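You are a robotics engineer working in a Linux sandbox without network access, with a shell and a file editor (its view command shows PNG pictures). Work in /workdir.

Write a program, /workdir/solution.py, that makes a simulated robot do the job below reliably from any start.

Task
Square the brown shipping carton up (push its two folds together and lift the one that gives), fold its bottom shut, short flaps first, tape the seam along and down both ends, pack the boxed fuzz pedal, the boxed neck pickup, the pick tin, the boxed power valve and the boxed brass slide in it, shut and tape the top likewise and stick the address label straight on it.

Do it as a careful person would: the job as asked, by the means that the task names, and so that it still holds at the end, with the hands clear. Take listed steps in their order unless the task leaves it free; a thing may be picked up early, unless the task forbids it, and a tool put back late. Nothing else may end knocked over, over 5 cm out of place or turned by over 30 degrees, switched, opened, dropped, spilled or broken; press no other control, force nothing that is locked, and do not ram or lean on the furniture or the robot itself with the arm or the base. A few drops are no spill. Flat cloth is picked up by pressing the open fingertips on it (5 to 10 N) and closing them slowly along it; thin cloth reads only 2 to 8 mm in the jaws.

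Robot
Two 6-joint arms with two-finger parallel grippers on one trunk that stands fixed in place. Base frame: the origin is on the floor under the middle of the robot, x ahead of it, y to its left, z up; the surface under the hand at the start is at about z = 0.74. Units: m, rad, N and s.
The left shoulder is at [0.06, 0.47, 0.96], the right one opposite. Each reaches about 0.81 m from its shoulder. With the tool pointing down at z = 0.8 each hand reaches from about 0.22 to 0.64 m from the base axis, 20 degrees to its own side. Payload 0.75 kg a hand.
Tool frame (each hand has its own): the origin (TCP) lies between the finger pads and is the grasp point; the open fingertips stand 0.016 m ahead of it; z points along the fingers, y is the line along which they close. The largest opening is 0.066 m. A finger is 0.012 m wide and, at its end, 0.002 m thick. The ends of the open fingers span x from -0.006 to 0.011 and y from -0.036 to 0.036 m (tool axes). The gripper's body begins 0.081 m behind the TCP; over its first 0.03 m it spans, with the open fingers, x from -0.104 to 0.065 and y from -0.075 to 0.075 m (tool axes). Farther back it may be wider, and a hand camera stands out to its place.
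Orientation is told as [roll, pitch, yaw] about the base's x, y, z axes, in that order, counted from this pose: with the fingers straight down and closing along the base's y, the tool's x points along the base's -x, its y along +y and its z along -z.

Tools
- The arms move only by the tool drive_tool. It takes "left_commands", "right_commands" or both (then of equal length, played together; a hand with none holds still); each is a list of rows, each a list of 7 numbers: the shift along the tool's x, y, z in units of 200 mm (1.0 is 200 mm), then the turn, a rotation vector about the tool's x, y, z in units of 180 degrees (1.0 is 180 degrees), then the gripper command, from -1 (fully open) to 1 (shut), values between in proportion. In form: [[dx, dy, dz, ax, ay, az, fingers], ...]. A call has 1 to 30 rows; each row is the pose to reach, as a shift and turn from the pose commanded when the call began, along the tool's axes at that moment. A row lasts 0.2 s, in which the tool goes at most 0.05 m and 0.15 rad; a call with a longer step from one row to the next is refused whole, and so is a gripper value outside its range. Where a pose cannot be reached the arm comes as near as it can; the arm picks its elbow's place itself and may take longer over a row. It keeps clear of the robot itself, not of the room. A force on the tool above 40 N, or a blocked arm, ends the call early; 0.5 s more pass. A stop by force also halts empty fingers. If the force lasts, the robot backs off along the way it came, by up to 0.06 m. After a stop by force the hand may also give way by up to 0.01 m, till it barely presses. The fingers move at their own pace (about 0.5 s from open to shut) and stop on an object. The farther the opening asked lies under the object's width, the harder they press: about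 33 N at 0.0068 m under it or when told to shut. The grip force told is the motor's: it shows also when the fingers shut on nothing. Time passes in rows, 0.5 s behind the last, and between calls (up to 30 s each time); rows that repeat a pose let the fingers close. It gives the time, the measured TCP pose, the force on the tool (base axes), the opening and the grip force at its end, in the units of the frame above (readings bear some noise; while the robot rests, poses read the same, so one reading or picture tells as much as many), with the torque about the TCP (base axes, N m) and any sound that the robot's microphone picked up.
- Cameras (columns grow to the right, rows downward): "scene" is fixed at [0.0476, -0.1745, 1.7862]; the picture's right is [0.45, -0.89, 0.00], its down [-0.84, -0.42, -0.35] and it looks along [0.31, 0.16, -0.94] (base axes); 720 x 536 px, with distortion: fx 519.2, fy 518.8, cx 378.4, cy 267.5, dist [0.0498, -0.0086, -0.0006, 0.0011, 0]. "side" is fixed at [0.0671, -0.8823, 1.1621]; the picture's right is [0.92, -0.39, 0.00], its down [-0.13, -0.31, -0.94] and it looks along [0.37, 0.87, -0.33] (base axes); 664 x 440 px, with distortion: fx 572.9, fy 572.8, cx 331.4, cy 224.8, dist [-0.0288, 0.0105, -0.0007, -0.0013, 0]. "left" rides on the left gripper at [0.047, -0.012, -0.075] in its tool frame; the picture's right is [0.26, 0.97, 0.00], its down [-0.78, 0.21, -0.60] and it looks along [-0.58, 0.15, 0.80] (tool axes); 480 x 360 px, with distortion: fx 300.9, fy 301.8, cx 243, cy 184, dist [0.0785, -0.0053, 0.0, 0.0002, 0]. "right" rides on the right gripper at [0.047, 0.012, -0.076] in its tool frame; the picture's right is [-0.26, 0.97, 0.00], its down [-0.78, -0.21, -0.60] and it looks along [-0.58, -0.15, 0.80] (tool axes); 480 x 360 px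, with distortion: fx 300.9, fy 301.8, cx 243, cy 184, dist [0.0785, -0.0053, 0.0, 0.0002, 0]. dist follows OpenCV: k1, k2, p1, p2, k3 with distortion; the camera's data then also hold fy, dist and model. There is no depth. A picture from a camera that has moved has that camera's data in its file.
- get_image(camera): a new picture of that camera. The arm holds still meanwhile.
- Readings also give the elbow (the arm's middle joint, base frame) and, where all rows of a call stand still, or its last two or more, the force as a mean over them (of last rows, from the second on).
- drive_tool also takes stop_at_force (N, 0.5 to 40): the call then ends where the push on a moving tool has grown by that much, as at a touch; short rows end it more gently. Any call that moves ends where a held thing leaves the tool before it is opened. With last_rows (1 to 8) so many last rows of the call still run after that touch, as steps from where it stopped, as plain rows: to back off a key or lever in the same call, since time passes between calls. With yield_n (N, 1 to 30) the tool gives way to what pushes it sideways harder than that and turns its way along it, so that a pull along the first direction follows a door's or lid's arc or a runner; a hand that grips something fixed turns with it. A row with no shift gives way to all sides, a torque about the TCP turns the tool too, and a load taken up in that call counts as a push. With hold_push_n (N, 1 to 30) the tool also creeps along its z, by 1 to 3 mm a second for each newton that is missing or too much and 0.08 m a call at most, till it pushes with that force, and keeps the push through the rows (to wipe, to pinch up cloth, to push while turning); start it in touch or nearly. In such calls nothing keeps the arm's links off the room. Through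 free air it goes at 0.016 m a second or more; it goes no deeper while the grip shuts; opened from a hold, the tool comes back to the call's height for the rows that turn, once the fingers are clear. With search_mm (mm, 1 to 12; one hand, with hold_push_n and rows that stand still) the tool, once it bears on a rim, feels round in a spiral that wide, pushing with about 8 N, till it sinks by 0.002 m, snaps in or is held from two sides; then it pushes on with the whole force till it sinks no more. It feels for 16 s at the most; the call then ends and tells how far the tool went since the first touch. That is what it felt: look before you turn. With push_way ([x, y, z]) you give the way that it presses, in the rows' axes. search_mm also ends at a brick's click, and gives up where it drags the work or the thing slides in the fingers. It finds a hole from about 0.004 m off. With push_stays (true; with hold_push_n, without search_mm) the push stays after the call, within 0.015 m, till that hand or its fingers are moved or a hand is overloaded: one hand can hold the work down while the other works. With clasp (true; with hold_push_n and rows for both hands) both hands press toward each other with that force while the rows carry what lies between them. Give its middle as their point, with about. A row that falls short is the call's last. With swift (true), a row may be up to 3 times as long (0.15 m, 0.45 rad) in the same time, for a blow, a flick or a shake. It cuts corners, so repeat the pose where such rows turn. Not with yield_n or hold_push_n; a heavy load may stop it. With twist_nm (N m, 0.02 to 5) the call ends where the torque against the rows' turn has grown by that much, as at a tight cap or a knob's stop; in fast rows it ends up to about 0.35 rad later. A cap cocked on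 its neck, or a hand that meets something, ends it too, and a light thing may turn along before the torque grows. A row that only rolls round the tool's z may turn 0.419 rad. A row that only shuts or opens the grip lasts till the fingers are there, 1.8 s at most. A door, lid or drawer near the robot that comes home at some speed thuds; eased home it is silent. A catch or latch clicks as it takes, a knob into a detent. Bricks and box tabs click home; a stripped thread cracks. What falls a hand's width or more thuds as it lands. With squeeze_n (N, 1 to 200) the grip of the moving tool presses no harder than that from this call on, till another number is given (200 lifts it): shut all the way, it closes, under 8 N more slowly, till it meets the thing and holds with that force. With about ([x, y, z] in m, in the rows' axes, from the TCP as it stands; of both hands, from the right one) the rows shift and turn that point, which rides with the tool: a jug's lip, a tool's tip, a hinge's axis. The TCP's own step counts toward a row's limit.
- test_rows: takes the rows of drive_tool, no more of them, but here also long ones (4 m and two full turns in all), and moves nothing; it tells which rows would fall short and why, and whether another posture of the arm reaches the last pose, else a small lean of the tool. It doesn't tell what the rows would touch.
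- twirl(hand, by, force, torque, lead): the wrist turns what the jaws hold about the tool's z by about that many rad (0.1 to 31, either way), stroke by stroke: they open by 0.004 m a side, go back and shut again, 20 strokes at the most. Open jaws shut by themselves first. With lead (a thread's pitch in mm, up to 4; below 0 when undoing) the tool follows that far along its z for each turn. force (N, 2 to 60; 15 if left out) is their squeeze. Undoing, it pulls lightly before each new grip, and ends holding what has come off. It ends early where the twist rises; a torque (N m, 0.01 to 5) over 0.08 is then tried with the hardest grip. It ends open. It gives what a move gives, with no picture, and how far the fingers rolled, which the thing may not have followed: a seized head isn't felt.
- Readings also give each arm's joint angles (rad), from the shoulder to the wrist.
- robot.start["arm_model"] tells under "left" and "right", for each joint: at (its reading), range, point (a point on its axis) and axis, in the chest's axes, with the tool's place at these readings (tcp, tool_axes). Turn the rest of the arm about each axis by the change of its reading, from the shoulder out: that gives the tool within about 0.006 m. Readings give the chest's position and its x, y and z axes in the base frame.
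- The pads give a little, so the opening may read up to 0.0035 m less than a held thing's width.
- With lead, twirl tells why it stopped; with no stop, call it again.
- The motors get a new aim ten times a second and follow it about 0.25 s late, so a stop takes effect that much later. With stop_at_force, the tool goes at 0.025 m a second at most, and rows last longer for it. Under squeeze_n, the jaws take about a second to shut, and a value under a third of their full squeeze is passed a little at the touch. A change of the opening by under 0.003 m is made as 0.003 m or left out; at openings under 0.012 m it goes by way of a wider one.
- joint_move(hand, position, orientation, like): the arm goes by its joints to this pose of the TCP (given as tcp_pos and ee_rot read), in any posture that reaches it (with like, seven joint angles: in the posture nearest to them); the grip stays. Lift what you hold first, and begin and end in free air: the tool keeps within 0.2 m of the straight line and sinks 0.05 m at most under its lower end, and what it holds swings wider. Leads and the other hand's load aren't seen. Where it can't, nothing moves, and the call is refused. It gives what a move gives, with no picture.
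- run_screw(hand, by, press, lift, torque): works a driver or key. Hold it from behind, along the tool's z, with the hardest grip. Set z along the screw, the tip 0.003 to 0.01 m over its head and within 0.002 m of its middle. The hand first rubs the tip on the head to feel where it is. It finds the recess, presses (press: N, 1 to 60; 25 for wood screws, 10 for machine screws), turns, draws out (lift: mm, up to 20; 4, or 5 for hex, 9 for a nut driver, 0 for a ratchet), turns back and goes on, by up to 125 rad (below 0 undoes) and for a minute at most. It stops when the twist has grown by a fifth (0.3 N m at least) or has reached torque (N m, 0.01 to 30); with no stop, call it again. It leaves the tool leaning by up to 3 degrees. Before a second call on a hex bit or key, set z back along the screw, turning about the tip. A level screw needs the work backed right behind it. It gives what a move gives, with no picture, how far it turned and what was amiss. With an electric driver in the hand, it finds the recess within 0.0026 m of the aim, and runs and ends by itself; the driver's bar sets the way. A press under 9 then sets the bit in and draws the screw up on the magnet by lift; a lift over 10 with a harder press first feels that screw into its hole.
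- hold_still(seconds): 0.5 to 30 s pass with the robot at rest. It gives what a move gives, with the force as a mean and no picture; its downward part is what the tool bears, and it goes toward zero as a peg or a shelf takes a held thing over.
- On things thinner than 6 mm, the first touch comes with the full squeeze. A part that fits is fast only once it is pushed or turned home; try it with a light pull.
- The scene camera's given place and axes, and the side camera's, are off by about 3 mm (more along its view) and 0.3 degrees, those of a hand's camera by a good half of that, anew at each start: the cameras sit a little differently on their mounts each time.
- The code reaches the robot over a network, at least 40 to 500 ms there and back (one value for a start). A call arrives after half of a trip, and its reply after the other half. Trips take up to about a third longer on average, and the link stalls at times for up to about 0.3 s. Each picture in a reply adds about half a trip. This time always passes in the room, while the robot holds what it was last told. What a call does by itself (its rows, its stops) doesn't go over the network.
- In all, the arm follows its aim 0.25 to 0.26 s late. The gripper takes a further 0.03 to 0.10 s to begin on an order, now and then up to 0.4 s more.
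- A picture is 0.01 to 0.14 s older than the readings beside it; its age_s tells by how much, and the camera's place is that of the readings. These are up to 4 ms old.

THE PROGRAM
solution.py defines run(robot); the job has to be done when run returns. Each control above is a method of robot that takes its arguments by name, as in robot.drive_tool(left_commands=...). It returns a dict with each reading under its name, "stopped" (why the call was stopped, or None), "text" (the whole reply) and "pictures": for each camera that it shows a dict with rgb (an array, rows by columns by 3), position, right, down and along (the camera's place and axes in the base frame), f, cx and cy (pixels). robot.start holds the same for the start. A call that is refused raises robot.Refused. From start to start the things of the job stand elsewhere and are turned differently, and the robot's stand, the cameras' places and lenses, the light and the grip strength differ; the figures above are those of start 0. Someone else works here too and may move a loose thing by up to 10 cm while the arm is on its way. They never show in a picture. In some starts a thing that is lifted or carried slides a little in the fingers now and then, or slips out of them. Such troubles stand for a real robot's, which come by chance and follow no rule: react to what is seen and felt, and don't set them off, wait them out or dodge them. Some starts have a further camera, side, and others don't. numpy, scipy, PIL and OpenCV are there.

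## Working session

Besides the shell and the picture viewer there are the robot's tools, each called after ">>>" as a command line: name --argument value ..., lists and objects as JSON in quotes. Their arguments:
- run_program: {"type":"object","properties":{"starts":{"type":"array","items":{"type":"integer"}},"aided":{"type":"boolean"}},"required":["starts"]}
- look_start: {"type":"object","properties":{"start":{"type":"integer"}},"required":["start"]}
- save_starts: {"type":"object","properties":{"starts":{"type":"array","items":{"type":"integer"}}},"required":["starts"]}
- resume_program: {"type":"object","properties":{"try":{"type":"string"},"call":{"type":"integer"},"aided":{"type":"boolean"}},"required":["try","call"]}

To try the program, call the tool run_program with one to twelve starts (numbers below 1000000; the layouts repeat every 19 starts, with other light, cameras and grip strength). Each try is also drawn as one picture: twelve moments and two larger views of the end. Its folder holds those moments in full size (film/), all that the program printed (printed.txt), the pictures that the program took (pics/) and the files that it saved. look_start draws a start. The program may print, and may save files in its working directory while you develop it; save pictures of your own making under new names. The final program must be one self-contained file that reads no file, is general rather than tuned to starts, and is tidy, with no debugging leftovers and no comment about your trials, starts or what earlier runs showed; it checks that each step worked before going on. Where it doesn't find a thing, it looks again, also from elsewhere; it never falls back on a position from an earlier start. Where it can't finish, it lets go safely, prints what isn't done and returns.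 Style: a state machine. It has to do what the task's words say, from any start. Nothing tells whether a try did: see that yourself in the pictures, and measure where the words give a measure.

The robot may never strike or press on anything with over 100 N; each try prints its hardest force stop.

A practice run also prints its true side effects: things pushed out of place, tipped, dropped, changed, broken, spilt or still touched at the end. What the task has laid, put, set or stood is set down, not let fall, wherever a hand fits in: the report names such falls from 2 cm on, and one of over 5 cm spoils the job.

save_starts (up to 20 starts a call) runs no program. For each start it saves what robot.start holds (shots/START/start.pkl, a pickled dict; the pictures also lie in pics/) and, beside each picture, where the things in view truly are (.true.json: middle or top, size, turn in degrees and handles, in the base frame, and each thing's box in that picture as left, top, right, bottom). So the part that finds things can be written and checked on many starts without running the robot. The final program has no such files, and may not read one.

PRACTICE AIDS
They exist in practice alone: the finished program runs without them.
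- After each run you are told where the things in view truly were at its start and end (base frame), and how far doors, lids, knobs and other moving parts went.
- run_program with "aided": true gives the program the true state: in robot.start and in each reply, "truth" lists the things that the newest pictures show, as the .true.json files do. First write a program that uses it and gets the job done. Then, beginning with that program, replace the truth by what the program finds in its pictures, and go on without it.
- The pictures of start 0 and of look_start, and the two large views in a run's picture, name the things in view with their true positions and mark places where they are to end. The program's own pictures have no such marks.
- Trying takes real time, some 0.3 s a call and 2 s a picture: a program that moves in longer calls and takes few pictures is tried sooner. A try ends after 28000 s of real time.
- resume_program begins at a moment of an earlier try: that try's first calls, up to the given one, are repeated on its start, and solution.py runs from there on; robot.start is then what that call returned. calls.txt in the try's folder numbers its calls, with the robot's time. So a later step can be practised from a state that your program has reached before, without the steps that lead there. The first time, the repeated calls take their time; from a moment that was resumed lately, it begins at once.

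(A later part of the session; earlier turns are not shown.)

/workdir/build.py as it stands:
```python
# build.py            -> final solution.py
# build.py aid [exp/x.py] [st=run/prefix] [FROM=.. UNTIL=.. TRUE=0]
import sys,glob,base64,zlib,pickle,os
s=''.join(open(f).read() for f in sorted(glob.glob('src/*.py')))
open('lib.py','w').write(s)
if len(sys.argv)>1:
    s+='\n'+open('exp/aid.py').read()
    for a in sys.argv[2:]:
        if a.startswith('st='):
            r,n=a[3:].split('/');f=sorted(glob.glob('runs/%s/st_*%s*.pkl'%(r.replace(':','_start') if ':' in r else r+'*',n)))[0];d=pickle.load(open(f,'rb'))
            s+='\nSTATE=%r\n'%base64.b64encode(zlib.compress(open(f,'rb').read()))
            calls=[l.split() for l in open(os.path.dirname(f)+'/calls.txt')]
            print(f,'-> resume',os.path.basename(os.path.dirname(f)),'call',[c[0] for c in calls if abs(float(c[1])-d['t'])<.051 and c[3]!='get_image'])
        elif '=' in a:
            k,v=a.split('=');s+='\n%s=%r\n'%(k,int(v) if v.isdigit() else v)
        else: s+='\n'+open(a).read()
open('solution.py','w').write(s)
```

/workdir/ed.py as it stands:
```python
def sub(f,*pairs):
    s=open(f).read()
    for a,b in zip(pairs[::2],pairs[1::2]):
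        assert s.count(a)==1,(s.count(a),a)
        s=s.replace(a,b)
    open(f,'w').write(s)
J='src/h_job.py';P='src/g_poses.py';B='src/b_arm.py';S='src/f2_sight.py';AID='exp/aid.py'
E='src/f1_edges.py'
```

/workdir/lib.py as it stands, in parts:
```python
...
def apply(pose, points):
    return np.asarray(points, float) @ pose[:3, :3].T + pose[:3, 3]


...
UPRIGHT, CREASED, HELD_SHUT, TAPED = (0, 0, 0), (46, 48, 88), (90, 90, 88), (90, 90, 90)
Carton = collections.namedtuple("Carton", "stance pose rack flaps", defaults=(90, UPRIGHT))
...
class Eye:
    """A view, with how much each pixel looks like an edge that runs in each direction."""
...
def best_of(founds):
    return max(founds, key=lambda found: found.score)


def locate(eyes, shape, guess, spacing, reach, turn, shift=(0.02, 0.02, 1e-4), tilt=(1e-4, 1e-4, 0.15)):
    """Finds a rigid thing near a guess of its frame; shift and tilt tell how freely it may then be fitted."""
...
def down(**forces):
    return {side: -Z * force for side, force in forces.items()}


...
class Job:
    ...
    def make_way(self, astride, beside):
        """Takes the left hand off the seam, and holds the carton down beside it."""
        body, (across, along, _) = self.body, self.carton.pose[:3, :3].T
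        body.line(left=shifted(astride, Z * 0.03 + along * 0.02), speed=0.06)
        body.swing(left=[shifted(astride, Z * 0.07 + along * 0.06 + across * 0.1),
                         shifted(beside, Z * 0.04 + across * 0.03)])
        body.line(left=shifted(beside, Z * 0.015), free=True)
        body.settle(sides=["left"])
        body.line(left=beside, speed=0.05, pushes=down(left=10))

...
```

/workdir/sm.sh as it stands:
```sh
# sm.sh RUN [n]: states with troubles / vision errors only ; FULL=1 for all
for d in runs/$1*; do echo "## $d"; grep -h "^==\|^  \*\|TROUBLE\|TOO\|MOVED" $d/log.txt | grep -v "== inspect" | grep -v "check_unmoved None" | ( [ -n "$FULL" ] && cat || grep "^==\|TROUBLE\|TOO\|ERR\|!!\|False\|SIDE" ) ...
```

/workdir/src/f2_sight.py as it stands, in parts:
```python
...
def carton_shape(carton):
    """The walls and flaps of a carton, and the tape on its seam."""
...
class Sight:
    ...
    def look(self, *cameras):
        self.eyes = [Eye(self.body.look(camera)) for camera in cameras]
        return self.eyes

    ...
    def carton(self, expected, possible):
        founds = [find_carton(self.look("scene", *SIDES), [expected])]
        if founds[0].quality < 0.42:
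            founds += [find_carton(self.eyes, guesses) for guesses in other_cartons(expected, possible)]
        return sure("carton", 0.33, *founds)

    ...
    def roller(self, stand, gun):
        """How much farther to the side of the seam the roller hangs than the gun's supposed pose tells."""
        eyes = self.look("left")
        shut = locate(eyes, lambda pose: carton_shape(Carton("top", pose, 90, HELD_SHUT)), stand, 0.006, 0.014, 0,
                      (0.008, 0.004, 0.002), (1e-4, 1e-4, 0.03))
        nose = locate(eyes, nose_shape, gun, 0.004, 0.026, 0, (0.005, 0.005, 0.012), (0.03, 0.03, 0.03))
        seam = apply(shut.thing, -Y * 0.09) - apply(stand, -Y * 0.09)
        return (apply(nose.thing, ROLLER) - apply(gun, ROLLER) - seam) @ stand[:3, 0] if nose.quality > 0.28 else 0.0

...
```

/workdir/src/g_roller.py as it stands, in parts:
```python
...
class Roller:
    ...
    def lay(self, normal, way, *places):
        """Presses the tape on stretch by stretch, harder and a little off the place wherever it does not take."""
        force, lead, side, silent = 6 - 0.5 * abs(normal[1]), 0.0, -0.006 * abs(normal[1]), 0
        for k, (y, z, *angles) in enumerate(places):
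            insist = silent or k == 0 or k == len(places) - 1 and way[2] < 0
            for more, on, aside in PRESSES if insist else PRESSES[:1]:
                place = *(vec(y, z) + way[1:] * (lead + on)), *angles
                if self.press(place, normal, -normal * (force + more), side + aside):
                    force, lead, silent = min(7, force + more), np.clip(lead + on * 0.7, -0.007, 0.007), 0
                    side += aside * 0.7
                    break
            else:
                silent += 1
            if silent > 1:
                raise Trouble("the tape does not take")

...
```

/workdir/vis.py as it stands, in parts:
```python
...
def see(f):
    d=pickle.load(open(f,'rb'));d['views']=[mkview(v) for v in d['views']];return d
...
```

```bash
cd /workdir && export OMP_NUM_THREADS=1 && python3 - <<'E'
from ed import *
R='src/g_roller.py';S2='src/f2_sight.py'
sub(R,'''        force, lead, side, silent = 6 - 0.5 * abs(normal[1]), 0.0, -0.006 * abs(normal[1]), 0
''','''        force, lead, silent = 6 - 0.5 * abs(normal[1]), 0.0, 0
''','''-normal * (force + more), side + aside):''','''-normal * (force + more), aside - 0.006 * abs(normal[1])):''',
'''                    side += aside * 0.7
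''','''                    self.point[2] += aside * 0.7
''')
sub(S2,'''        eyes = self.look("left")
        shut = locate(eyes, lambda pose: carton_shape(Carton("top", pose, 90, HELD_SHUT)), stand, 0.006, 0.014, 0,
                      (0.008, 0.004, 0.002), (1e-4, 1e-4, 0.03))
''','''        def carton(flaps):
            return locate(eyes, lambda pose: carton_shape(Carton("top", pose, 90, flaps)), stand, 0.006, 0.014, 0,
                          (0.008, 0.004, 0.002), (1e-4, 1e-4, 0.03))

        eyes = self.look("left")
        shut = best_of(map(carton, (HELD_SHUT, TAPED)))
''')
sub(J,'speed=0.05, pushes=down(left=10))','speed=0.05, pushes=down(left=12))')
E
python3 build.py; cat > t6.py <<'E'
from vis import *
for f in sorted(glob.glob('runs/107*/see_*_roller.pkl'))[::2]+sorted(glob.glob('runs/107_start59/see_*_roller.pkl')):
    d=see(f);eyes=[Eye(v) for v in d['views']];stand,gun=d['guess'];o=[]
    for fl in (HELD_SHUT,TAPED):
        r=locate(eyes, lambda pose: carton_shape(Carton("top", pose, 90, fl)), stand, 0.006, 0.014, 0,(0.008, 0.004, 0.002), (1e-4, 1e-4, 0.03))
        o.append('%.2f %4.0f %3.0f'%(r.quality,r.score,1e3*(apply(r.thing,-Y*.09)-apply(stand,-Y*.09))@stand[:3,0]))
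    print(f[9:26],*o,sep=' | ')
E
python3 t6.py; bash lg.sh 107:55 square 1 | cut -c1-125 | tail -17; FULL=1 bash sm.sh 107_start55 | cut -c1-420
```

```text
start54/see_02512 | 0.28   50  -1 | 0.07   -2 -12
start54/see_07332 | 0.28   50  -0 | 0.08   -0  -7
start55/see_03353 | 0.26   43   4 | 0.08    1  -4
start55/see_04323 | 0.26   44  -3 | 0.10    5  -5
start55/see_09531 | 0.23   31   2 | 0.09    2   1
start56/see_02651 | 0.31   56   0 | 0.10    2   0
start56/see_07319 | 0.29   52  -0 | 0.09   -5  -8
start57/see_02776 | 0.24   37  -2 | 0.08    3  -1
start57/see_08175 | 0.29   52  -2 | 0.09    1  -5
start58/see_03332 | 0.30   56  -2 | 0.11    7  -2
start58/see_09388 | 0.26   33  -2 | 0.10    5  -1
start59/see_02497 | 0.28   50  -2 | 0.06   -6 -10
start59/see_04057 | 0.19   26  19 | 0.16   26  -6
start60/see_02594 | 0.27   45   1 | 0.09   -2  12
start60/see_03496 | 0.25   39  -5 | 0.13   11  -5
start60/see_08515 | 0.22   32  -2 | 0.07   -4 -11
start61/see_02669 | 0.26   45  -1 | 0.14   16  23
start61/see_07495 | 0.25   42  -1 | 0.07   -6  -1
start59/see_02497 | 0.28   50  -2 | 0.06   -6 -10
start59/see_02689 | 0.29   53  -1 | 0.07   -1 -10
start59/see_04057 | 0.19   26  19 | 0.16   26  -6
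start59/see_04270 | 0.18   21  20 | 0.15   21  -6
66 open_to:1413 | l[.35 .287 .741] e[1 0 0] F[1 5 -1] g.0000 | r[.346 -.04 .747] e[-1 1 -1] F[3 -2 -3] g.0266 
67 open_to:1413 | l[.35 .285 .742] e[1 -1 1] F[0 14 1] g.0000 | r[.346 -.041 .75] e[-2 0 -3] F[4 -10 -4] g.0277 
68 open_to:1413 | l[.348 .283 .742] e[-1 -3 1] F[-3 20 1] g.0000 | r[.343 -.042 .756] e[-4 -2 -4] F[0 -17 -4] g.0285 
69 open_to:1413 | l[.35 .283 .742] e[2 -2 0] F[0 20 -1] g.0000 | r[.345 -.042 .768] e[-3 -2 -2] F[2 -17 -4] g.0289 
70 open_to:1413 | l[.351 .282 .742] e[2 0 0] F[-2 18 -4] g.0000 | r[.344 -.041 .778] e[-4 -1 -4] F[2 -14 -2] g.0285 
71 open_to:1413 | l[.351 .28 .743] e[2 3 -1] F[-2 13 -4] g.0000 | r[.344 -.043 .793] e[-4 -3 -5] F[0 -13 -2] g.0277 
72 open_to:1413 | l[.352 .278 .743] e[3 1 0] F[0 23 0] g.0000 | r[.344 -.043 .795] e[-4 -4 -3] F[0 -23 -1] g.0293 
73 open_to:1413 | l[.353 .278 .743] e[4 1 0] F[1 25 0] g.0000 | r[.344 -.043 .795] e[-4 -4 -3] F[-1 -26 -1] g.0296 
74 open_to:1413 | l[.354 .278 .744] e[5 1 0] F[0 29 -2] g.0000 | r[.343 -.043 .796] e[-4 -4 -2] F[0 -29 1] g.0300 
75 open_to:1413 | l[.352 .276 .744] e[3 8 -1] F[-2 14 0] g.0000 | r[.344 -.044 .813] e[-4 -6 -5] F[0 -10 -1] g.0277 
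76 open_to:1413 | l[.353 .274 .744] e[4 6 -1] F[-1 25 -3] g.0000 | r[.344 -.043 .816] e[-4 -6 -1] F[-3 -26 2] g.0293 
77 open_to:1413 | l[.353 .274 .744] e[4 6 -1] F[-2 28 -3] g.0000 | r[.344 -.043 .817] e[-4 -5 0] F[-3 -30 4] g.0300 
78 open_to:1413 | l[.353 .274 .744] e[4 6 -1] F[-2 31 -4] g.0000 | r[.344 -.043 .817] e[-4 -5 0] F[1 -28 4] g.0300 
79 open_to:1413 | l[.351 .284 .743] e[2 -2 2] F[1 4 1] g.0000 | r[.343 -.043 .746] e[-5 -2 -2] F[0 -5 2] g.0270 
80 square:1426 | l[.349 .296 .753] e[0 -1 1] F[4 -2 -3] g.0000 | r[.346 -.066 .75] e[-2 1 -2] F[3 5 -3] g.0262 
TROUBLE carton does not open [('square', 1427)]
@ backW=178 leftW=2 rightW=2 | [.344, .183, .742] -91.0 0
## runs/107_start55
 survey@0: *station [.43 .422] [.442 -.161] q .58 .43: tube [.412 .11] 0 r2  q .48 centre@43: tube [.36 .115] -1 r2  q .50 centre@59: tube [.348 .115] 0 r2  q .50 square@74:TROUBLE the carton does not open [square, 1427)] recover@111: tube [.346 .113] -1 r2  q .49 square@129: tube [.34 .094] 0 r79  q .50 stand_up@175: bottom [.371 .05] -2 r89 [1 0 0] q .52 fold@211: bottom [.373 .042] 1 r88 [45 53 88] q .56 turn_to_t
```

```bash
cd /workdir; ls; wc -l src/*; grep -n "def roller" -A60 src/f2_sight.py
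```

```text
an1.py
an2.py
an3.py
an4.py
build.py
cal1.pkl
cal11.pkl
crop.py
dry.py
ed.py
ed1.py
ev.py
ev2.py
ev3.py
ev4.py
ev5.py
ev6.py
ev7.py
ev8.py
ev9.py
exp
f2.pkl
g2.pkl
kin.py
last.sh
layouts.pkl
lg.sh
lib.py
mont.py
off.py
old
pics
rl.sh
runs
s1.pkl
shots
sm.sh
solution.py
src
start0
t1.pkl
t1.py
t10a.pkl
t10b.pkl
t10c.pkl
t13a.pkl
t13b.pkl
t2.py
t3.py
t4.py
t5.py
t6.py
t8a.pkl
tc.py
tl.sh
tools.py
tp.py
tp2.py
tp3.py
tr.py
u1a.pkl
u1b.pkl
u2a.pkl
u2b.pkl
v
vis.py
vl.sh
  106 src/a_geom.py
  320 src/b_arm.py
   84 src/c_view.py
   90 src/d_calib.py
   32 src/e_things.py
  150 src/f1_edges.py
  233 src/f2_sight.py
  118 src/g_poses.py
  107 src/g_roller.py
  654 src/h_job.py
   22 src/i_run.py
 1916 total
198:    def roller(self, stand, gun):
199-        """How much farther to the side of the seam the roller hangs than the gun's supposed pose tells."""
200-        def carton(flaps):
201-            return locate(eyes, lambda pose: carton_shape(Carton("top", pose, 90, flaps)), stand, 0.006, 0.014, 0,
202-                          (0.008, 0.004, 0.002), (1e-4, 1e-4, 0.03))
203-
204-        eyes = self.look("left")
205-        shut = best_of(map(carton, (HELD_SHUT, TAPED)))
206-        nose = locate(eyes, nose_shape, gun, 0.004, 0.026, 0, (0.005, 0.005, 0.012), (0.03, 0.03, 0.03))
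207-        seam = apply(shut.thing, -Y * 0.09) - apply(stand, -Y * 0.09)
208-        return (apply(nose.thing, ROLLER) - apply(gun, ROLLER) - seam) @ stand[:3, 0] if nose.quality > 0.28 else 0.0
209-
210-    def good(self, name, middle):
211-        return sure(name, 0.4, *find_goods(self.look("left")[0], self.bench, name, middle))
212-
213-    def good_close_by(self, name, good):
214-        found = locate(self.look("left"), good_shape(good.size), good.pose, 0.005, 0.025, 12, CLOSE_FIT)
215-        return good._replace(pose=sure(name, 0.38, found))
216-
217-    def good_inside(self, name, stand):
218-        """Whether the colour of one of the goods shows in the open carton."""
219-        inside = apply(stand, level_grid(np.arange(-0.06, 0.06, 0.003), np.arange(-0.09, 0.09, 0.003), -0.05))
220-        return (colours_at(self.body.look("left"), self.bench, inside) == name).mean() > 0.015
221-
222-    def label(self, guess, reach):
223-        found = locate(self.look("right"), label_shape, guess, 0.004, reach, 12, (0.02, 0.02, 0.006))
224-        return sure("label", 0.5, found)
225-
226-    def held_label(self, guess):
227-        found = locate(self.look("scene", "left"), label_shape, guess, 0.005, 0.03, 20, (0.01, 0.01, 0.008), [0.15] * 3)
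228-        return sure("label", 0.42, found)
229-
230-    def label_on(self, place):
231-        """Whether the last pictures show the label straight at its place."""
232-        found = locate(self.eyes, label_shape, place, 0.005, 0.03, 25)
233-        return found.quality > 0.42 and gap(found.thing, place)[1] < 10 * DEG
```

```bash
cd /workdir; cat src/g_roller.py; cat t6.py
```

```text
# ---------------------------------------------------------------- the tape gun in the hand

# The tries at a stretch of tape: how much harder (N), how much farther on, and how far aside.
PRESSES = (0, 0, 0), (0.7, 0.007, -0.006), (1, -0.005, 0.008), (1, 0.003, -0.012), (2, 0.01, 0)
# Where the roller's middle is when it touches an end of the carton, or its top.
AT_END, ON_TOP = LONG + 0.0015 + ROLLER_RADIUS, 0.0015 + ROLLER_RADIUS


class Roller:
    """Works the tape gun by its roller. A place is (y, z, pitch) or (y, z, pitch, cant) in the carton's frame."""

    def __init__(self, body, sight, stand):
        self.body, self.arm, self.sight, self.stand = body, body.right, sight, stand
        self.point = ROLLER.copy()      # in the gun's frame, as sight and touch have corrected it
        self.shut = self.arm.opening

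    def hand(self, place, twist=0.0, aside=0.0):
        return self.stand @ shifted(taping(self.point, *place), X * aside) @ gun_grip(twist)

    def roll(self, *places, push=Z * 0, twist=0.0, aside=0.0, speed=0.08, **options):
        self.arm.point = apply(inv(gun_grip(twist)), self.point)
        self.body.line(right=[self.hand(place, twist, aside) for place in places], holding=True, speed=speed,
                       pushes=dict(right=self.stand[:3, :3] @ push), **options)

    def hover(self, place):
        self.roll(place, speed=0.12, free=True)
        self.body.settle(0.002, sides=["right"])
        self.shut = min(self.shut, self.arm.opening)

    def line_up(self, place):
        """Holds the roller over the seam, and sees from the other hand how far it hangs to the side."""
        self.hover(place)
        self.point[2] -= self.sight.roller(self.stand, self.arm.pose @ inv(GUN_GRIP) @ frame(self.point - ROLLER))

    def press(self, place, normal, push, aside=0.0):
        """Presses at a place on a face, and tells whether tape is heard to come off the roll.

        The handle pries the jaws open as it twists, and the wrist makes up for that.
        How far the hand is held off the face tells where the roller is."""
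        arm, face = self.arm, normal @ taping(self.point, *place)[:3, :3]
        self.body.sounds = []

        def twist():
            return (normal[2] - normal[1]) * np.interp(arm.opening - self.shut, *TWISTS) * DEG

        for _ in range(6):
            self.roll(place, push=push, twist=twist(), aside=aside, speed=0.05, rows=2)
            miss = apply(inv(self.stand) @ arm.pose @ inv(gun_grip(twist())), self.point) - (aside, *place[:2])
            if arm.opening > self.shut + (0.004 if normal[2] else 0.01) or abs(miss[1]) > 0.02:
                raise Trouble("the roller is caught")
            self.point[:2] -= face[:2] * np.clip(miss @ normal, -0.008, 0.008)
            self.point[:2] = np.clip(self.point, ROLLER - 0.025, ROLLER + 0.025)[:2]
            if "rip" in self.body.sounds or abs(arm.miss @ self.stand[:3, :3] @ normal) < 0.003:
                break
        return "rip" in self.body.sounds

    def lay(self, normal, way, *places):
        """Presses the tape on stretch by stretch, harder and a little off the place wherever it does not take."""
        force, lead, silent = 6 - 0.5 * abs(normal[1]), 0.0, 0
        for k, (y, z, *angles) in enumerate(places):
            insist = silent or k == 0 or k == len(places) - 1 and way[2] < 0
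            for more, on, aside in PRESSES if insist else PRESSES[:1]:
                place = *(vec(y, z) + way[1:] * (lead + on)), *angles
                if self.press(place, normal, -normal * (force + more), aside - 0.006 * abs(normal[1])):
                    force, lead, silent = min(7, force + more), np.clip(lead + on * 0.7, -0.007, 0.007), 0
                    self.point[2] += aside * 0.7
                    break
            else:
                silent += 1
            if silent > 1:
                raise Trouble("the tape does not take")

    def approach(self, high):
        """Comes in from the side, and feels for the top beside the seam."""
        beside = shifted(self.hand((-0.085, 0.05 + high, 86)), -self.stand[:3, 0] * 0.1)
        self.body.line(right=beside, speed=0.12, holding=True)
        self.line_up((-0.085, ON_TOP + 0.025, 86))
        self.roll((-0.085, ON_TOP + 0.02, 86), aside=-0.045)
        self.press((-0.085, ON_TOP, 86), Z, -Z * 3, -0.045)
        self.roll((-0.085, ON_TOP + 0.015, 86), (-0.135, ON_TOP + 0.015, 90), speed=0.12, aside=-0.045)

    def far_half(self):
        self.hover((-0.135, -0.043, 92))
        untwisted = self.point[1]
        self.lay(-Y, Z, *((-AT_END, z, 84 - 100 * z) for z in (-0.042, -0.023, -0.005)))
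        self.roll((-AT_END - 0.008, -0.004, 86), (-AT_END - 0.008, ON_TOP + 0.02, 80))
        self.point[1] = untwisted
        self.line_up((-0.086, ON_TOP + 0.02, 76))
        self.lay(Z, Y, *((y, ON_TOP, 76) for y in np.linspace(-0.084, -0.004, 5)))

    def near_half(self):
        """Lays the rest of the tape, and draws the gun away till the blade has cut it."""
        self.lay(Z, Y, *((y, ON_TOP, 76 - 120 * y) for y in np.linspace(0.016, 0.095, 5)))
        self.roll((0.097, ON_TOP + 0.012, 62), (AT_END + 0.015, ON_TOP + 0.012, 40))
        self.hover((AT_END + 0.012, -0.006, 31, 8))
        self.lay(Y, -Z, *((AT_END, z, 31 - 50 * z, 8) for z in (-0.006, -0.028, -0.049)))
        self.roll((0.135, -0.04, 35, 8), (0.15, 0.03, 45), (0.15, 0.1, 55), speed=0.1)

    def tear_off(self):
        """Lifts the gun off the carton till the tape parts, wherever the roller has got to."""
        self.arm.resync()
        along = apply(inv(self.stand) @ self.arm.pose, self.arm.point)[1]
        away = shifted(self.arm.aim, self.stand[:3, 1] * np.sign(along) * 0.02 + Z * 0.01)
        with contextlib.suppress(Trouble):
            self.body.line(right=[away, shifted(away, Z * 0.13)], speed=0.1)
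from vis import *
for f in sorted(glob.glob('runs/107*/see_*_roller.pkl'))[::2]+sorted(glob.glob('runs/107_start59/see_*_roller.pkl')):
    d=see(f);eyes=[Eye(v) for v in d['views']];stand,gun=d['guess'];o=[]
    for fl in (HELD_SHUT,TAPED):
        r=locate(eyes, lambda pose: carton_shape(Carton("top", pose, 90, fl)), stand, 0.006, 0.014, 0,(0.008, 0.004, 0.002), (1e-4, 1e-4, 0.03))
        o.append('%.2f %4.0f %3.0f'%(r.quality,r.score,1e3*(apply(r.thing,-Y*.09)-apply(stand,-Y*.09))@stand[:3,0]))
    print(f[9:26],*o,sep=' | ')
```

```bash
cd /workdir; cat src/h_job.py | sed -n 1,330p
```

```text
# ---------------------------------------------------------------- the job

LOOK_ROUND = [(0.34, -0.69, 2.46, 0.05, 1.23, -0.14), (-0.04, -0.39, 2.25, 0.02, 1.01, -1.54),
              (0.36, 0.27, 1.58, 0.19, 1.40, -1.08), (0.69, 0.16, 1.85, -0.58, 0.58, -0.18),
              (0.64, 0.21, 1.73, 0.55, 0.67, 0.37), (0.79, 0.23, 1.62, -0.13, 0.88, 0.36),
              (1.15, -0.07, 2.02, -0.27, 1.49, 1.00), (1.09, -0.05, 1.94, -0.29, 1.02, 2.39),
              (0.93, -0.33, 2.17, -0.02, 1.04, 1.65)]
TAPING_YAW = 65 * DEG
# The force (N) between the folds at each angle (degrees) of the opening carton.
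SQUARING = ((2, 8), (4, 17), (7, 21), (11, 21), (16, 17), (23, 12), (32, 8), (45, 6), (60, 5), (75, 4), (90, 4))
# Shifts of the viewpoint for looking again, and from the tray to the parts of the bench where a lost box may lie.
ASIDES = [vec(x, y, 0) / 100 for x, y in ((0, 0), (-4, 5), (4, -5), (-4, -5), (4, 5))]
ROUND_TRAY = [vec(x, y, 0) / 100 for x, y in ((0, 0), (5, -5), (-8, -12), (-8, 12), (12, 12), (12, -20))]


def down(**forces):
    return {side: -Z * force for side, force in forces.items()}


def seek(look, asides=ASIDES):
    """Looks from one place after another, till what is sought is seen."""
    for aside in asides:
        try:
            return look(aside)
        except (Unseen, OutOfReach) as trouble:
            last = trouble
    raise Unseen(last)


class Job:
    """The state machine: each state does one step and returns the next state."""

    def __init__(self, robot):
        self.body = Body(robot)
        self.left, self.right = self.body.left, self.body.right
        self.sight = Sight(self.body)
        self.tray = self.spots = self.gun = self.gun_home = self.carton = self.expected = self.taken_from = None
        self.folded, self.strips, self.taped = set(), collections.Counter(), set()      # by stance
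        self.unchecked = False      # whether a strip of tape has been laid and not yet looked at
        self.to_pack, self.heights, self.label = list(PACKING), dict.fromkeys((None, *PACKING), 0), "unused"
        self.load = {}      # for a hand that holds something: the state that deals with it after a mishap

    def expect(self, stance, pose, **shape):
        self.expected = Carton(stance, flat_frame(*pose[:2, 3], LEVELS[stance], yaw_of(pose)), **shape)
        return self.inspect

    def placed(self, spot, across=0.02, along=0.02, turn=10):
        miss = inv(self.spots[spot]) @ self.carton.pose
        return abs(miss[0, 3]) < across and abs(miss[1, 3]) < along and abs(yaw_of(miss)) < turn * DEG

    def watching(self, aside):
        """Both hands up where their cameras look at the carton from either side."""
        target = np.minimum(self.expected.pose[:3, 3] + aside, (0.45, 9, 0.86))
        return [arm.peering(leaning(arm.sign * Y, 25, arm.sign * X), target, 0.47 - (target[2] - TABLE) / 5)
                for arm in (self.left, self.right)]

    def look_at_carton(self, aside):
        self.body.swing(*self.watching(aside), openings={side: OPENING for side in SIDES if side not in self.load})
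        possible = {stance: TAPED if self.strips[stance] else CREASED if stance in self.folded else UPRIGHT
                    for stance in (("bottom", "side", "top") if self.taped else ("tube", "bottom"))}
        return self.sight.carton(self.expected._replace(pose=shifted(self.expected.pose, 2 * aside)), possible)

    # ------------------------------------------------------------ looking and deciding

    def survey(self):
        """Looks round to calibrate the arms, and lays out the work spots between the tray and the tape gun."""
        body = self.body
        body.swing(*(leaning(Y, 0, Y, (0.27, sign * 0.58, 1.06)) for sign in (1, -1)),
                   openings=dict(left=OPENING, right=OPENING))
        views = [body.look("scene")]
        for angles in LOOK_ROUND:
            body.swing(vec(*angles), vec(*angles))
            views += [body.look(side) for side in SIDES]
        calibrate(body, views)
        self.tray, self.gun = seek(lambda aside: self.sight.station(views, 2 * aside))
        x, y = self.tray[:2, 3]
        middle = max(0.38, x - 0.06), np.clip(0, y - 0.375, y - 0.255), TABLE
        self.spots = {"flat": flat_frame(max(0.325, x - 0.09), y - 0.305, TABLE, 0),
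                      "bottom": flat_frame(*middle, 0), "taping": flat_frame(*middle, TAPING_YAW),
                      "top": flat_frame(max(0.335, x - 0.11), min(0.06, y - 0.256), TABLE, 0)}
        return self.expect("tube", flat_frame(x, y - 0.325, TABLE, 0), rack=2)

    def inspect(self):
        self.carton = self.expected = seek(self.look_at_carton)
        return self.next_step

    def next_step(self):
        """Goes on with the step that the carton is ready for."""
        stance, _, rack, (near, far, _) = self.carton
        if stance == "tube":
            if rack > 68:
                return self.stand_up
            return self.square if rack > 10 or self.placed("flat", 0.015, 0.006, 3) else self.centre
        if stance == "side":
            return self.set_upright
        if min(near, far) > 36:
            self.folded.add(stance)
        if self.unchecked:
            return self.check_tape if self.placed("bottom") else self.turn_back
        if stance in self.taped:
            if stance == "top":
                return self.see_to_label
            return self.lay_down if self.placed("bottom") else self.turn_back
        if stance in self.folded:
            return self.tape if self.placed("taping", 0.015, 0.015, 6) else self.turn_to_tape
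        if stance == "bottom" and abs(rack - 90) > 5.5 or not (
                self.placed(stance, 0.04, 0.04, 17) if max(near, far) < -15 else self.placed(stance)):
            return self.true_up
        if stance == "top" and self.to_pack:
            return self.take_good if max(near, far) < -22 else self.spread
        return self.spread if near > 15 or 15 < far < 36 else self.fold

    def see_to_label(self):
        if "right" in self.load:
            return self.stick_label
        if self.label == "unused":
            return self.take_label if self.placed("taping", 0.025, 0.025, 10) else self.turn_to_tape
        if self.label == "laid":
            return self.press_label
        if self.sight.label_on(self.carton.pose @ LABEL_PLACE):
            self.label = "straight"
        return self.report

    def recover(self):
        """Backs the hands off what they touch, and sees to what they hold before anything else."""
        for arm in (self.left, self.right):
            arm.resync()
        for side, arm in sorted(self.body.arms.items(), key=lambda item: item[0] in self.load):
            with contextlib.suppress(Trouble):
                if side not in self.load:
                    self.body.fingers(arm, arm.opening + 0.012)
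                    self.body.line(**{side: arm.aim @ frame((0, 0, -0.05))}, speed=0.06)
            with contextlib.suppress(Trouble):
                rise = Z * np.clip(1.06 - arm.aim[2, 3], 0.02, 0.25)
                self.body.line(**{side: [shifted(arm.aim, rise * 0.7), shifted(arm.aim, rise + arm.sign * Y * 0.08)]},
                               speed=0.1)
        return next(iter(self.load.values()), self.inspect if self.spots else self.survey)

    def give_up(self):
        """Puts back what the hands hold, or else sets it down where it is, and draws them clear."""
        for side in list(self.load):
            arm = self.body.arms[side]
            with contextlib.suppress(Trouble):
                self.load[side]()
            if self.load.pop(side, None):
                with contextlib.suppress(Trouble):
                    self.body.lower(arm, shifted(arm.aim, Z * (TABLE - arm.tip[2])))
            arm.carry()
        self.recover()
        return self.report

    def report(self):
        steps = {"squaring the carton": self.carton and self.carton.stance != "tube",
                 "shutting and taping the bottom": "bottom" in self.taped,
                 "packing the " + ", ".join(self.to_pack): not self.to_pack,
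                 "shutting and taping the top": "top" in self.taped,
                 "sticking the label on straight": self.label == "straight"}
        undone = [step for step, done in steps.items() if not done]
        print("Not done: " + "; ".join(undone) + "." if undone else "The carton is packed, taped and labelled.")

    # ------------------------------------------------------------ erecting

    def centre(self):
        """Slides the flat carton to the middle between the tray and the tape gun."""
        body, flat, goal = self.body, self.carton.pose, self.spots["flat"]

        def on_top(carton, lift=0.0):
            return [leaning(sign * Y, 24, Y, apply(carton, (0, sign * 0.115, 0.009 + lift))) for sign in (1, -1)]

        body.swing(*on_top(flat, 0.09), openings=dict(left=0, right=0))
        self.sight.check_unmoved(self.carton)
        body.both(on_top(flat, 0.02), free=True)
        body.both(on_top(flat), speed=0.05, rows=4, pushes=down(left=4, right=4))
        body.both(*(on_top(blend(flat, goal, t)) for t in (0.25, 0.5, 0.75, 1)), speed=0.08,
                  pushes=down(left=4, right=4))
        body.both(on_top(goal, 0.02), on_top(goal, 0.09), free=True)
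        return self.expect("tube", goal, rack=2)

    def square(self):
        """Pushes the folds together, lifts the right one, and leans the tube over so that it stays square."""
        body, start = self.body, self.carton.rack if self.carton.rack > 6 else 2
        flat = self.carton.pose @ frame((np.clip(self.gun[0, 3] - 0.042 - self.carton.pose[0, 3], -0.035, 0), 0, 0))
        along, fork = flat[:3, 1], 0.026
        half, rise = LONG + 0.07 * np.cos(start * DEG), 0.14 * np.sin(start * DEG) - 0.005

        def hands(y_left, z_left, y_right, z_right, opening=0.0, lean=22):
            return flat @ at_fold(y_left, z_left, lean), flat @ at_fold(y_right, z_right, -15, opening)

        def apart(by, z):
            return hands(half + by, z, -half - by, z + rise)

        body.swing(*apart(0.01, 0.12), openings=dict(left=0, right=0))
        body.both(apart(0.01, 0.06), free=True)
        self.sight.check_unmoved(self.carton)
        body.both(apart(0.01, 0.012), speed=0.1, free=True)
        body.both(apart(0.01, -0.003), speed=0.03)
        low = self.left.tip[2] - TABLE + 0.0025
        high = self.right.tip[2] - TABLE + 0.0078 if start == 2 else rise + 0.005
        body.both(hands(half + 0.01, low + 0.004, -half - 0.01, high + 0.012), speed=0.05, free=True)
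        body.both(hands(half + 0.008, low + 0.003, -half - 0.007, high + 0.008, fork), speed=0.05, free=True,
                  openings=dict(right=fork))
        body.both(hands(half + 0.007, low, -half - 0.006, high, fork), speed=0.02, free=True)
        body.settle(0.0007)
        fork = self.right.opening
        body.both(hands(half - 0.002, low, -half + 0.006, high, fork), speed=0.02)
        y_left = apply(inv(flat), self.left.tip)[1]
        y_right = apply(inv(flat) @ self.right.pose, (0, -fork / 2, TIP))[1]

        def open_to(angle, force):
            """Tells how far the left fold has been pushed in, and by how much the folds hold the hands apart."""
            cos, sin = np.cos(angle * DEG), np.sin(angle * DEG)
            inward, downward = unit(vec(0.2 + 0.14 * cos, 0.14 * sin)) * force
            closed = np.cos(start * DEG) - cos
            body.both(hands(y_left - 0.12 * closed, low + np.interp(angle, (7, 32), (0, 0.004)),
                            y_right + 0.02 * closed, high - rise + 0.14 * sin - 0.005,
                            fork, np.interp(angle, (55, 88), (22, 43))), speed=0.08, rows=3,
                      pushes=dict(left=-along * inward, right=along * inward - Z * downward))
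            return closed, (self.left.miss - self.right.miss) @ along

        for angle, force in (step for step in SQUARING if step[0] >= start):
            for harder in (force, 23, 27, 30):
                closed, stuck = open_to(angle, harder)
                if angle > 35 or stuck < angle / 5000:
                    break
            else:
                open_to(start, 5)
                body.both(apart(0.01, 0.012), speed=0.05)
                raise Trouble("the carton does not open")
        top = flat @ at_fold(y_right + 0.02 * closed, high - rise + 0.139, 4, fork)
        body.line(right=top, rows=5, pushes=dict(right=along - Z * 7))
        body.line(left=[shifted(self.left.aim, along * y + Z * z) for y, z in ((0.02, 0.03), (0.09, 0.2))], free=True)

        def over(angle):
            hand = turned(top, flat[:3, 0] * (angle - 88) * DEG / 2, apply(top, Z * TIP))
            cos, sin = np.cos(angle * DEG), np.sin(angle * DEG)
            return shifted(hand, 0.14 * (along * (np.cos(88 * DEG) - cos) + Z * (sin - 1)))

        body.line(right=[over(94), over(100)], speed=0.06, pushes=dict(right=along * 2 - Z * 3))
        body.line(right=[over(angle) for angle in range(106, 137, 6)], speed=0.06, pushes=dict(right=along * 2 - Z * 3))
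        body.line(right=[shifted(self.right.pose, Z * 0.03 - along * 0.02),
                         shifted(self.right.pose, Z * 0.09 - along * 0.1)], speed=0.05)
        return self.expect("tube", self.carton.pose @ frame((0, y_left - 0.12 * closed - LONG - 0.016, 0)), rack=79)

    def tip_over(self, core, outline, point, opening, roll, tilt, turn, goal):
        """Clasps the carton by its ends, gives it a quarter turn about its seam and sets it down at a goal."""
        body, drift = self.body, np.zeros((2, 3))

        def hands(pose, out=0.0, lift=0.0):
            return [shifted(pose @ hand, Z * lift - off) for hand, off in zip(prongs(point, roll, tilt, out), drift)]

        def tipped(share):
            pose = blend(core, goal, share) @ frame(axes=rot(Y * turn * DEG * share))
            return shifted(pose, Z * (TABLE - apply(pose, outline)[:, 2].min()))

        def squeeze(pose, force):
            return dict(left=-pose[:3, 1] * force, right=pose[:3, 1] * force)

        body.swing(*(arm.posture(hand, -1) for arm, hand in zip((self.left, self.right), hands(core, 0.09, 0.2))),
                   openings=dict(left=opening, right=opening))
        body.both(hands(core, 0.045, 0.1), free=True)
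        self.sight.check_unmoved(self.carton)
        body.both(hands(core, 0.022), free=True)
        body.settle()
        body.both(hands(core), speed=0.03, pushes=squeeze(core, 2))
        body.both(hands(core), rows=3, pushes=squeeze(core, 7))
        drift[:, 0] = self.left.miss[0], self.right.miss[0]
        body.both(hands(core), rows=3, pushes=squeeze(core, 8))
        body.both(*(hands(tipped(share), lift=0.015) for share in np.linspace(0, 1, 7)), pushes=squeeze(goal, 8))
        body.both(hands(tipped(1), lift=-0.002), speed=0.04, pushes=squeeze(goal, 6))
        body.both(hands(tipped(1), 0.02), speed=0.05, free=True)
        body.both(hands(tipped(1), 0.04, 0.03), hands(tipped(1), 0.09, 0.18), free=True)

    def stand_up(self):
        """Stands the squared tube on its top flaps."""
        core = self.carton.pose @ frame((0, -0.03 / np.tan(self.carton.rack * DEG), WIDE + BOARD))
        outline = [(x * (DEEP + FLAP), 0, z * (WIDE + BOARD)) for x in (1, -1) for z in (1, -1)]
        self.tip_over(core, outline, vec(0, 0, 0.036), OPENING, -45, 11.5, 90, self.spots["bottom"])
        return self.expect("bottom", self.spots["bottom"], rack=87)

    def lay_down(self):
        """Lays the carton on its side, the taped bottom toward the robot."""
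        outline = [(x * (WIDE + BOARD), 0, z) for x in (1, -1) for z in (DEEP + BOARD, -DEEP - FLAP)]
        self.tip_over(self.carton.pose @ frame((0, 0, -DEEP)), outline, vec(0.039, 0, 0), OPENING, 45, 15, -90,
                      self.spots["bottom"])
        return self.expect("side", self.spots["bottom"])

    def set_upright(self):
        outline = [(x, 0, z * (WIDE + BOARD)) for x in (-DEEP - BOARD, DEEP + FLAP) for z in (1, -1)]
        self.tip_over(self.carton.pose @ frame((0, 0, WIDE + BOARD)), outline, vec(0.033, 0, 0.047), 0.044, 60, 17, -90,
                      self.spots["top"])
        return self.expect("top", self.spots["top"])

    def turn(self, spot, diagonal=1, squeeze=0.001):
        """Brings the standing carton to a spot by two of its upright edges."""
        body, stand = self.body, self.carton.pose
        goal = shifted(self.spots[spot], Z * (stand[2, 3] - TABLE))
        wide = 0.025 + 0.05 * abs(np.cos(self.carton.rack * DEG))
        body.swing(*at_corners(stand, diagonal, wide, 0.07), openings=dict(left=0.04, right=0.04))
        self.sight.check_unmoved(self.carton)
        body.both(at_corners(stand, diagonal, wide), free=True)
        body.settle()
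        body.both(at_corners(stand, diagonal, -squeeze), speed=0.05)
        body.both(*(at_corners(blend(stand, goal, share), diagonal, -squeeze) for share in np.linspace(0, 1, 9)[1:]),
                  speed=0.12)
        body.both(at_corners(goal, diagonal, 0.02), at_corners(goal, diagonal, 0.02, 0.09), free=True)
        return self.expect(self.carton.stance, goal, flaps=self.carton.flaps)

    def true_up(self):
        """Squares the standing carton by its long diagonal and sets it straight."""
        if self.carton.rack < 87 and abs(yaw_of(self.carton.pose)) < 30 * DEG:
            return self.turn(self.carton.stance, -1, 0.005)
        return self.turn(self.carton.stance)

    def turn_to_tape(self):
        return self.turn("taping")

    def turn_back(self):
        return self.turn("bottom")

    # ------------------------------------------------------------ closing

    def move(self, left=(), right=(), **options):
        """Takes the hands through poses given in the carton's frame."""
        self.body.line(*([self.carton.pose @ hand for hand in path] or None for path in (left, right)), **options)

    def push_long_flap(self, sign, start):
        """The right hand folds the far (1) or near (-1) long flap flat, and stays on it."""
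        body, move, inward = self.body, self.move, -sign * self.carton.pose[:3, 0]
```

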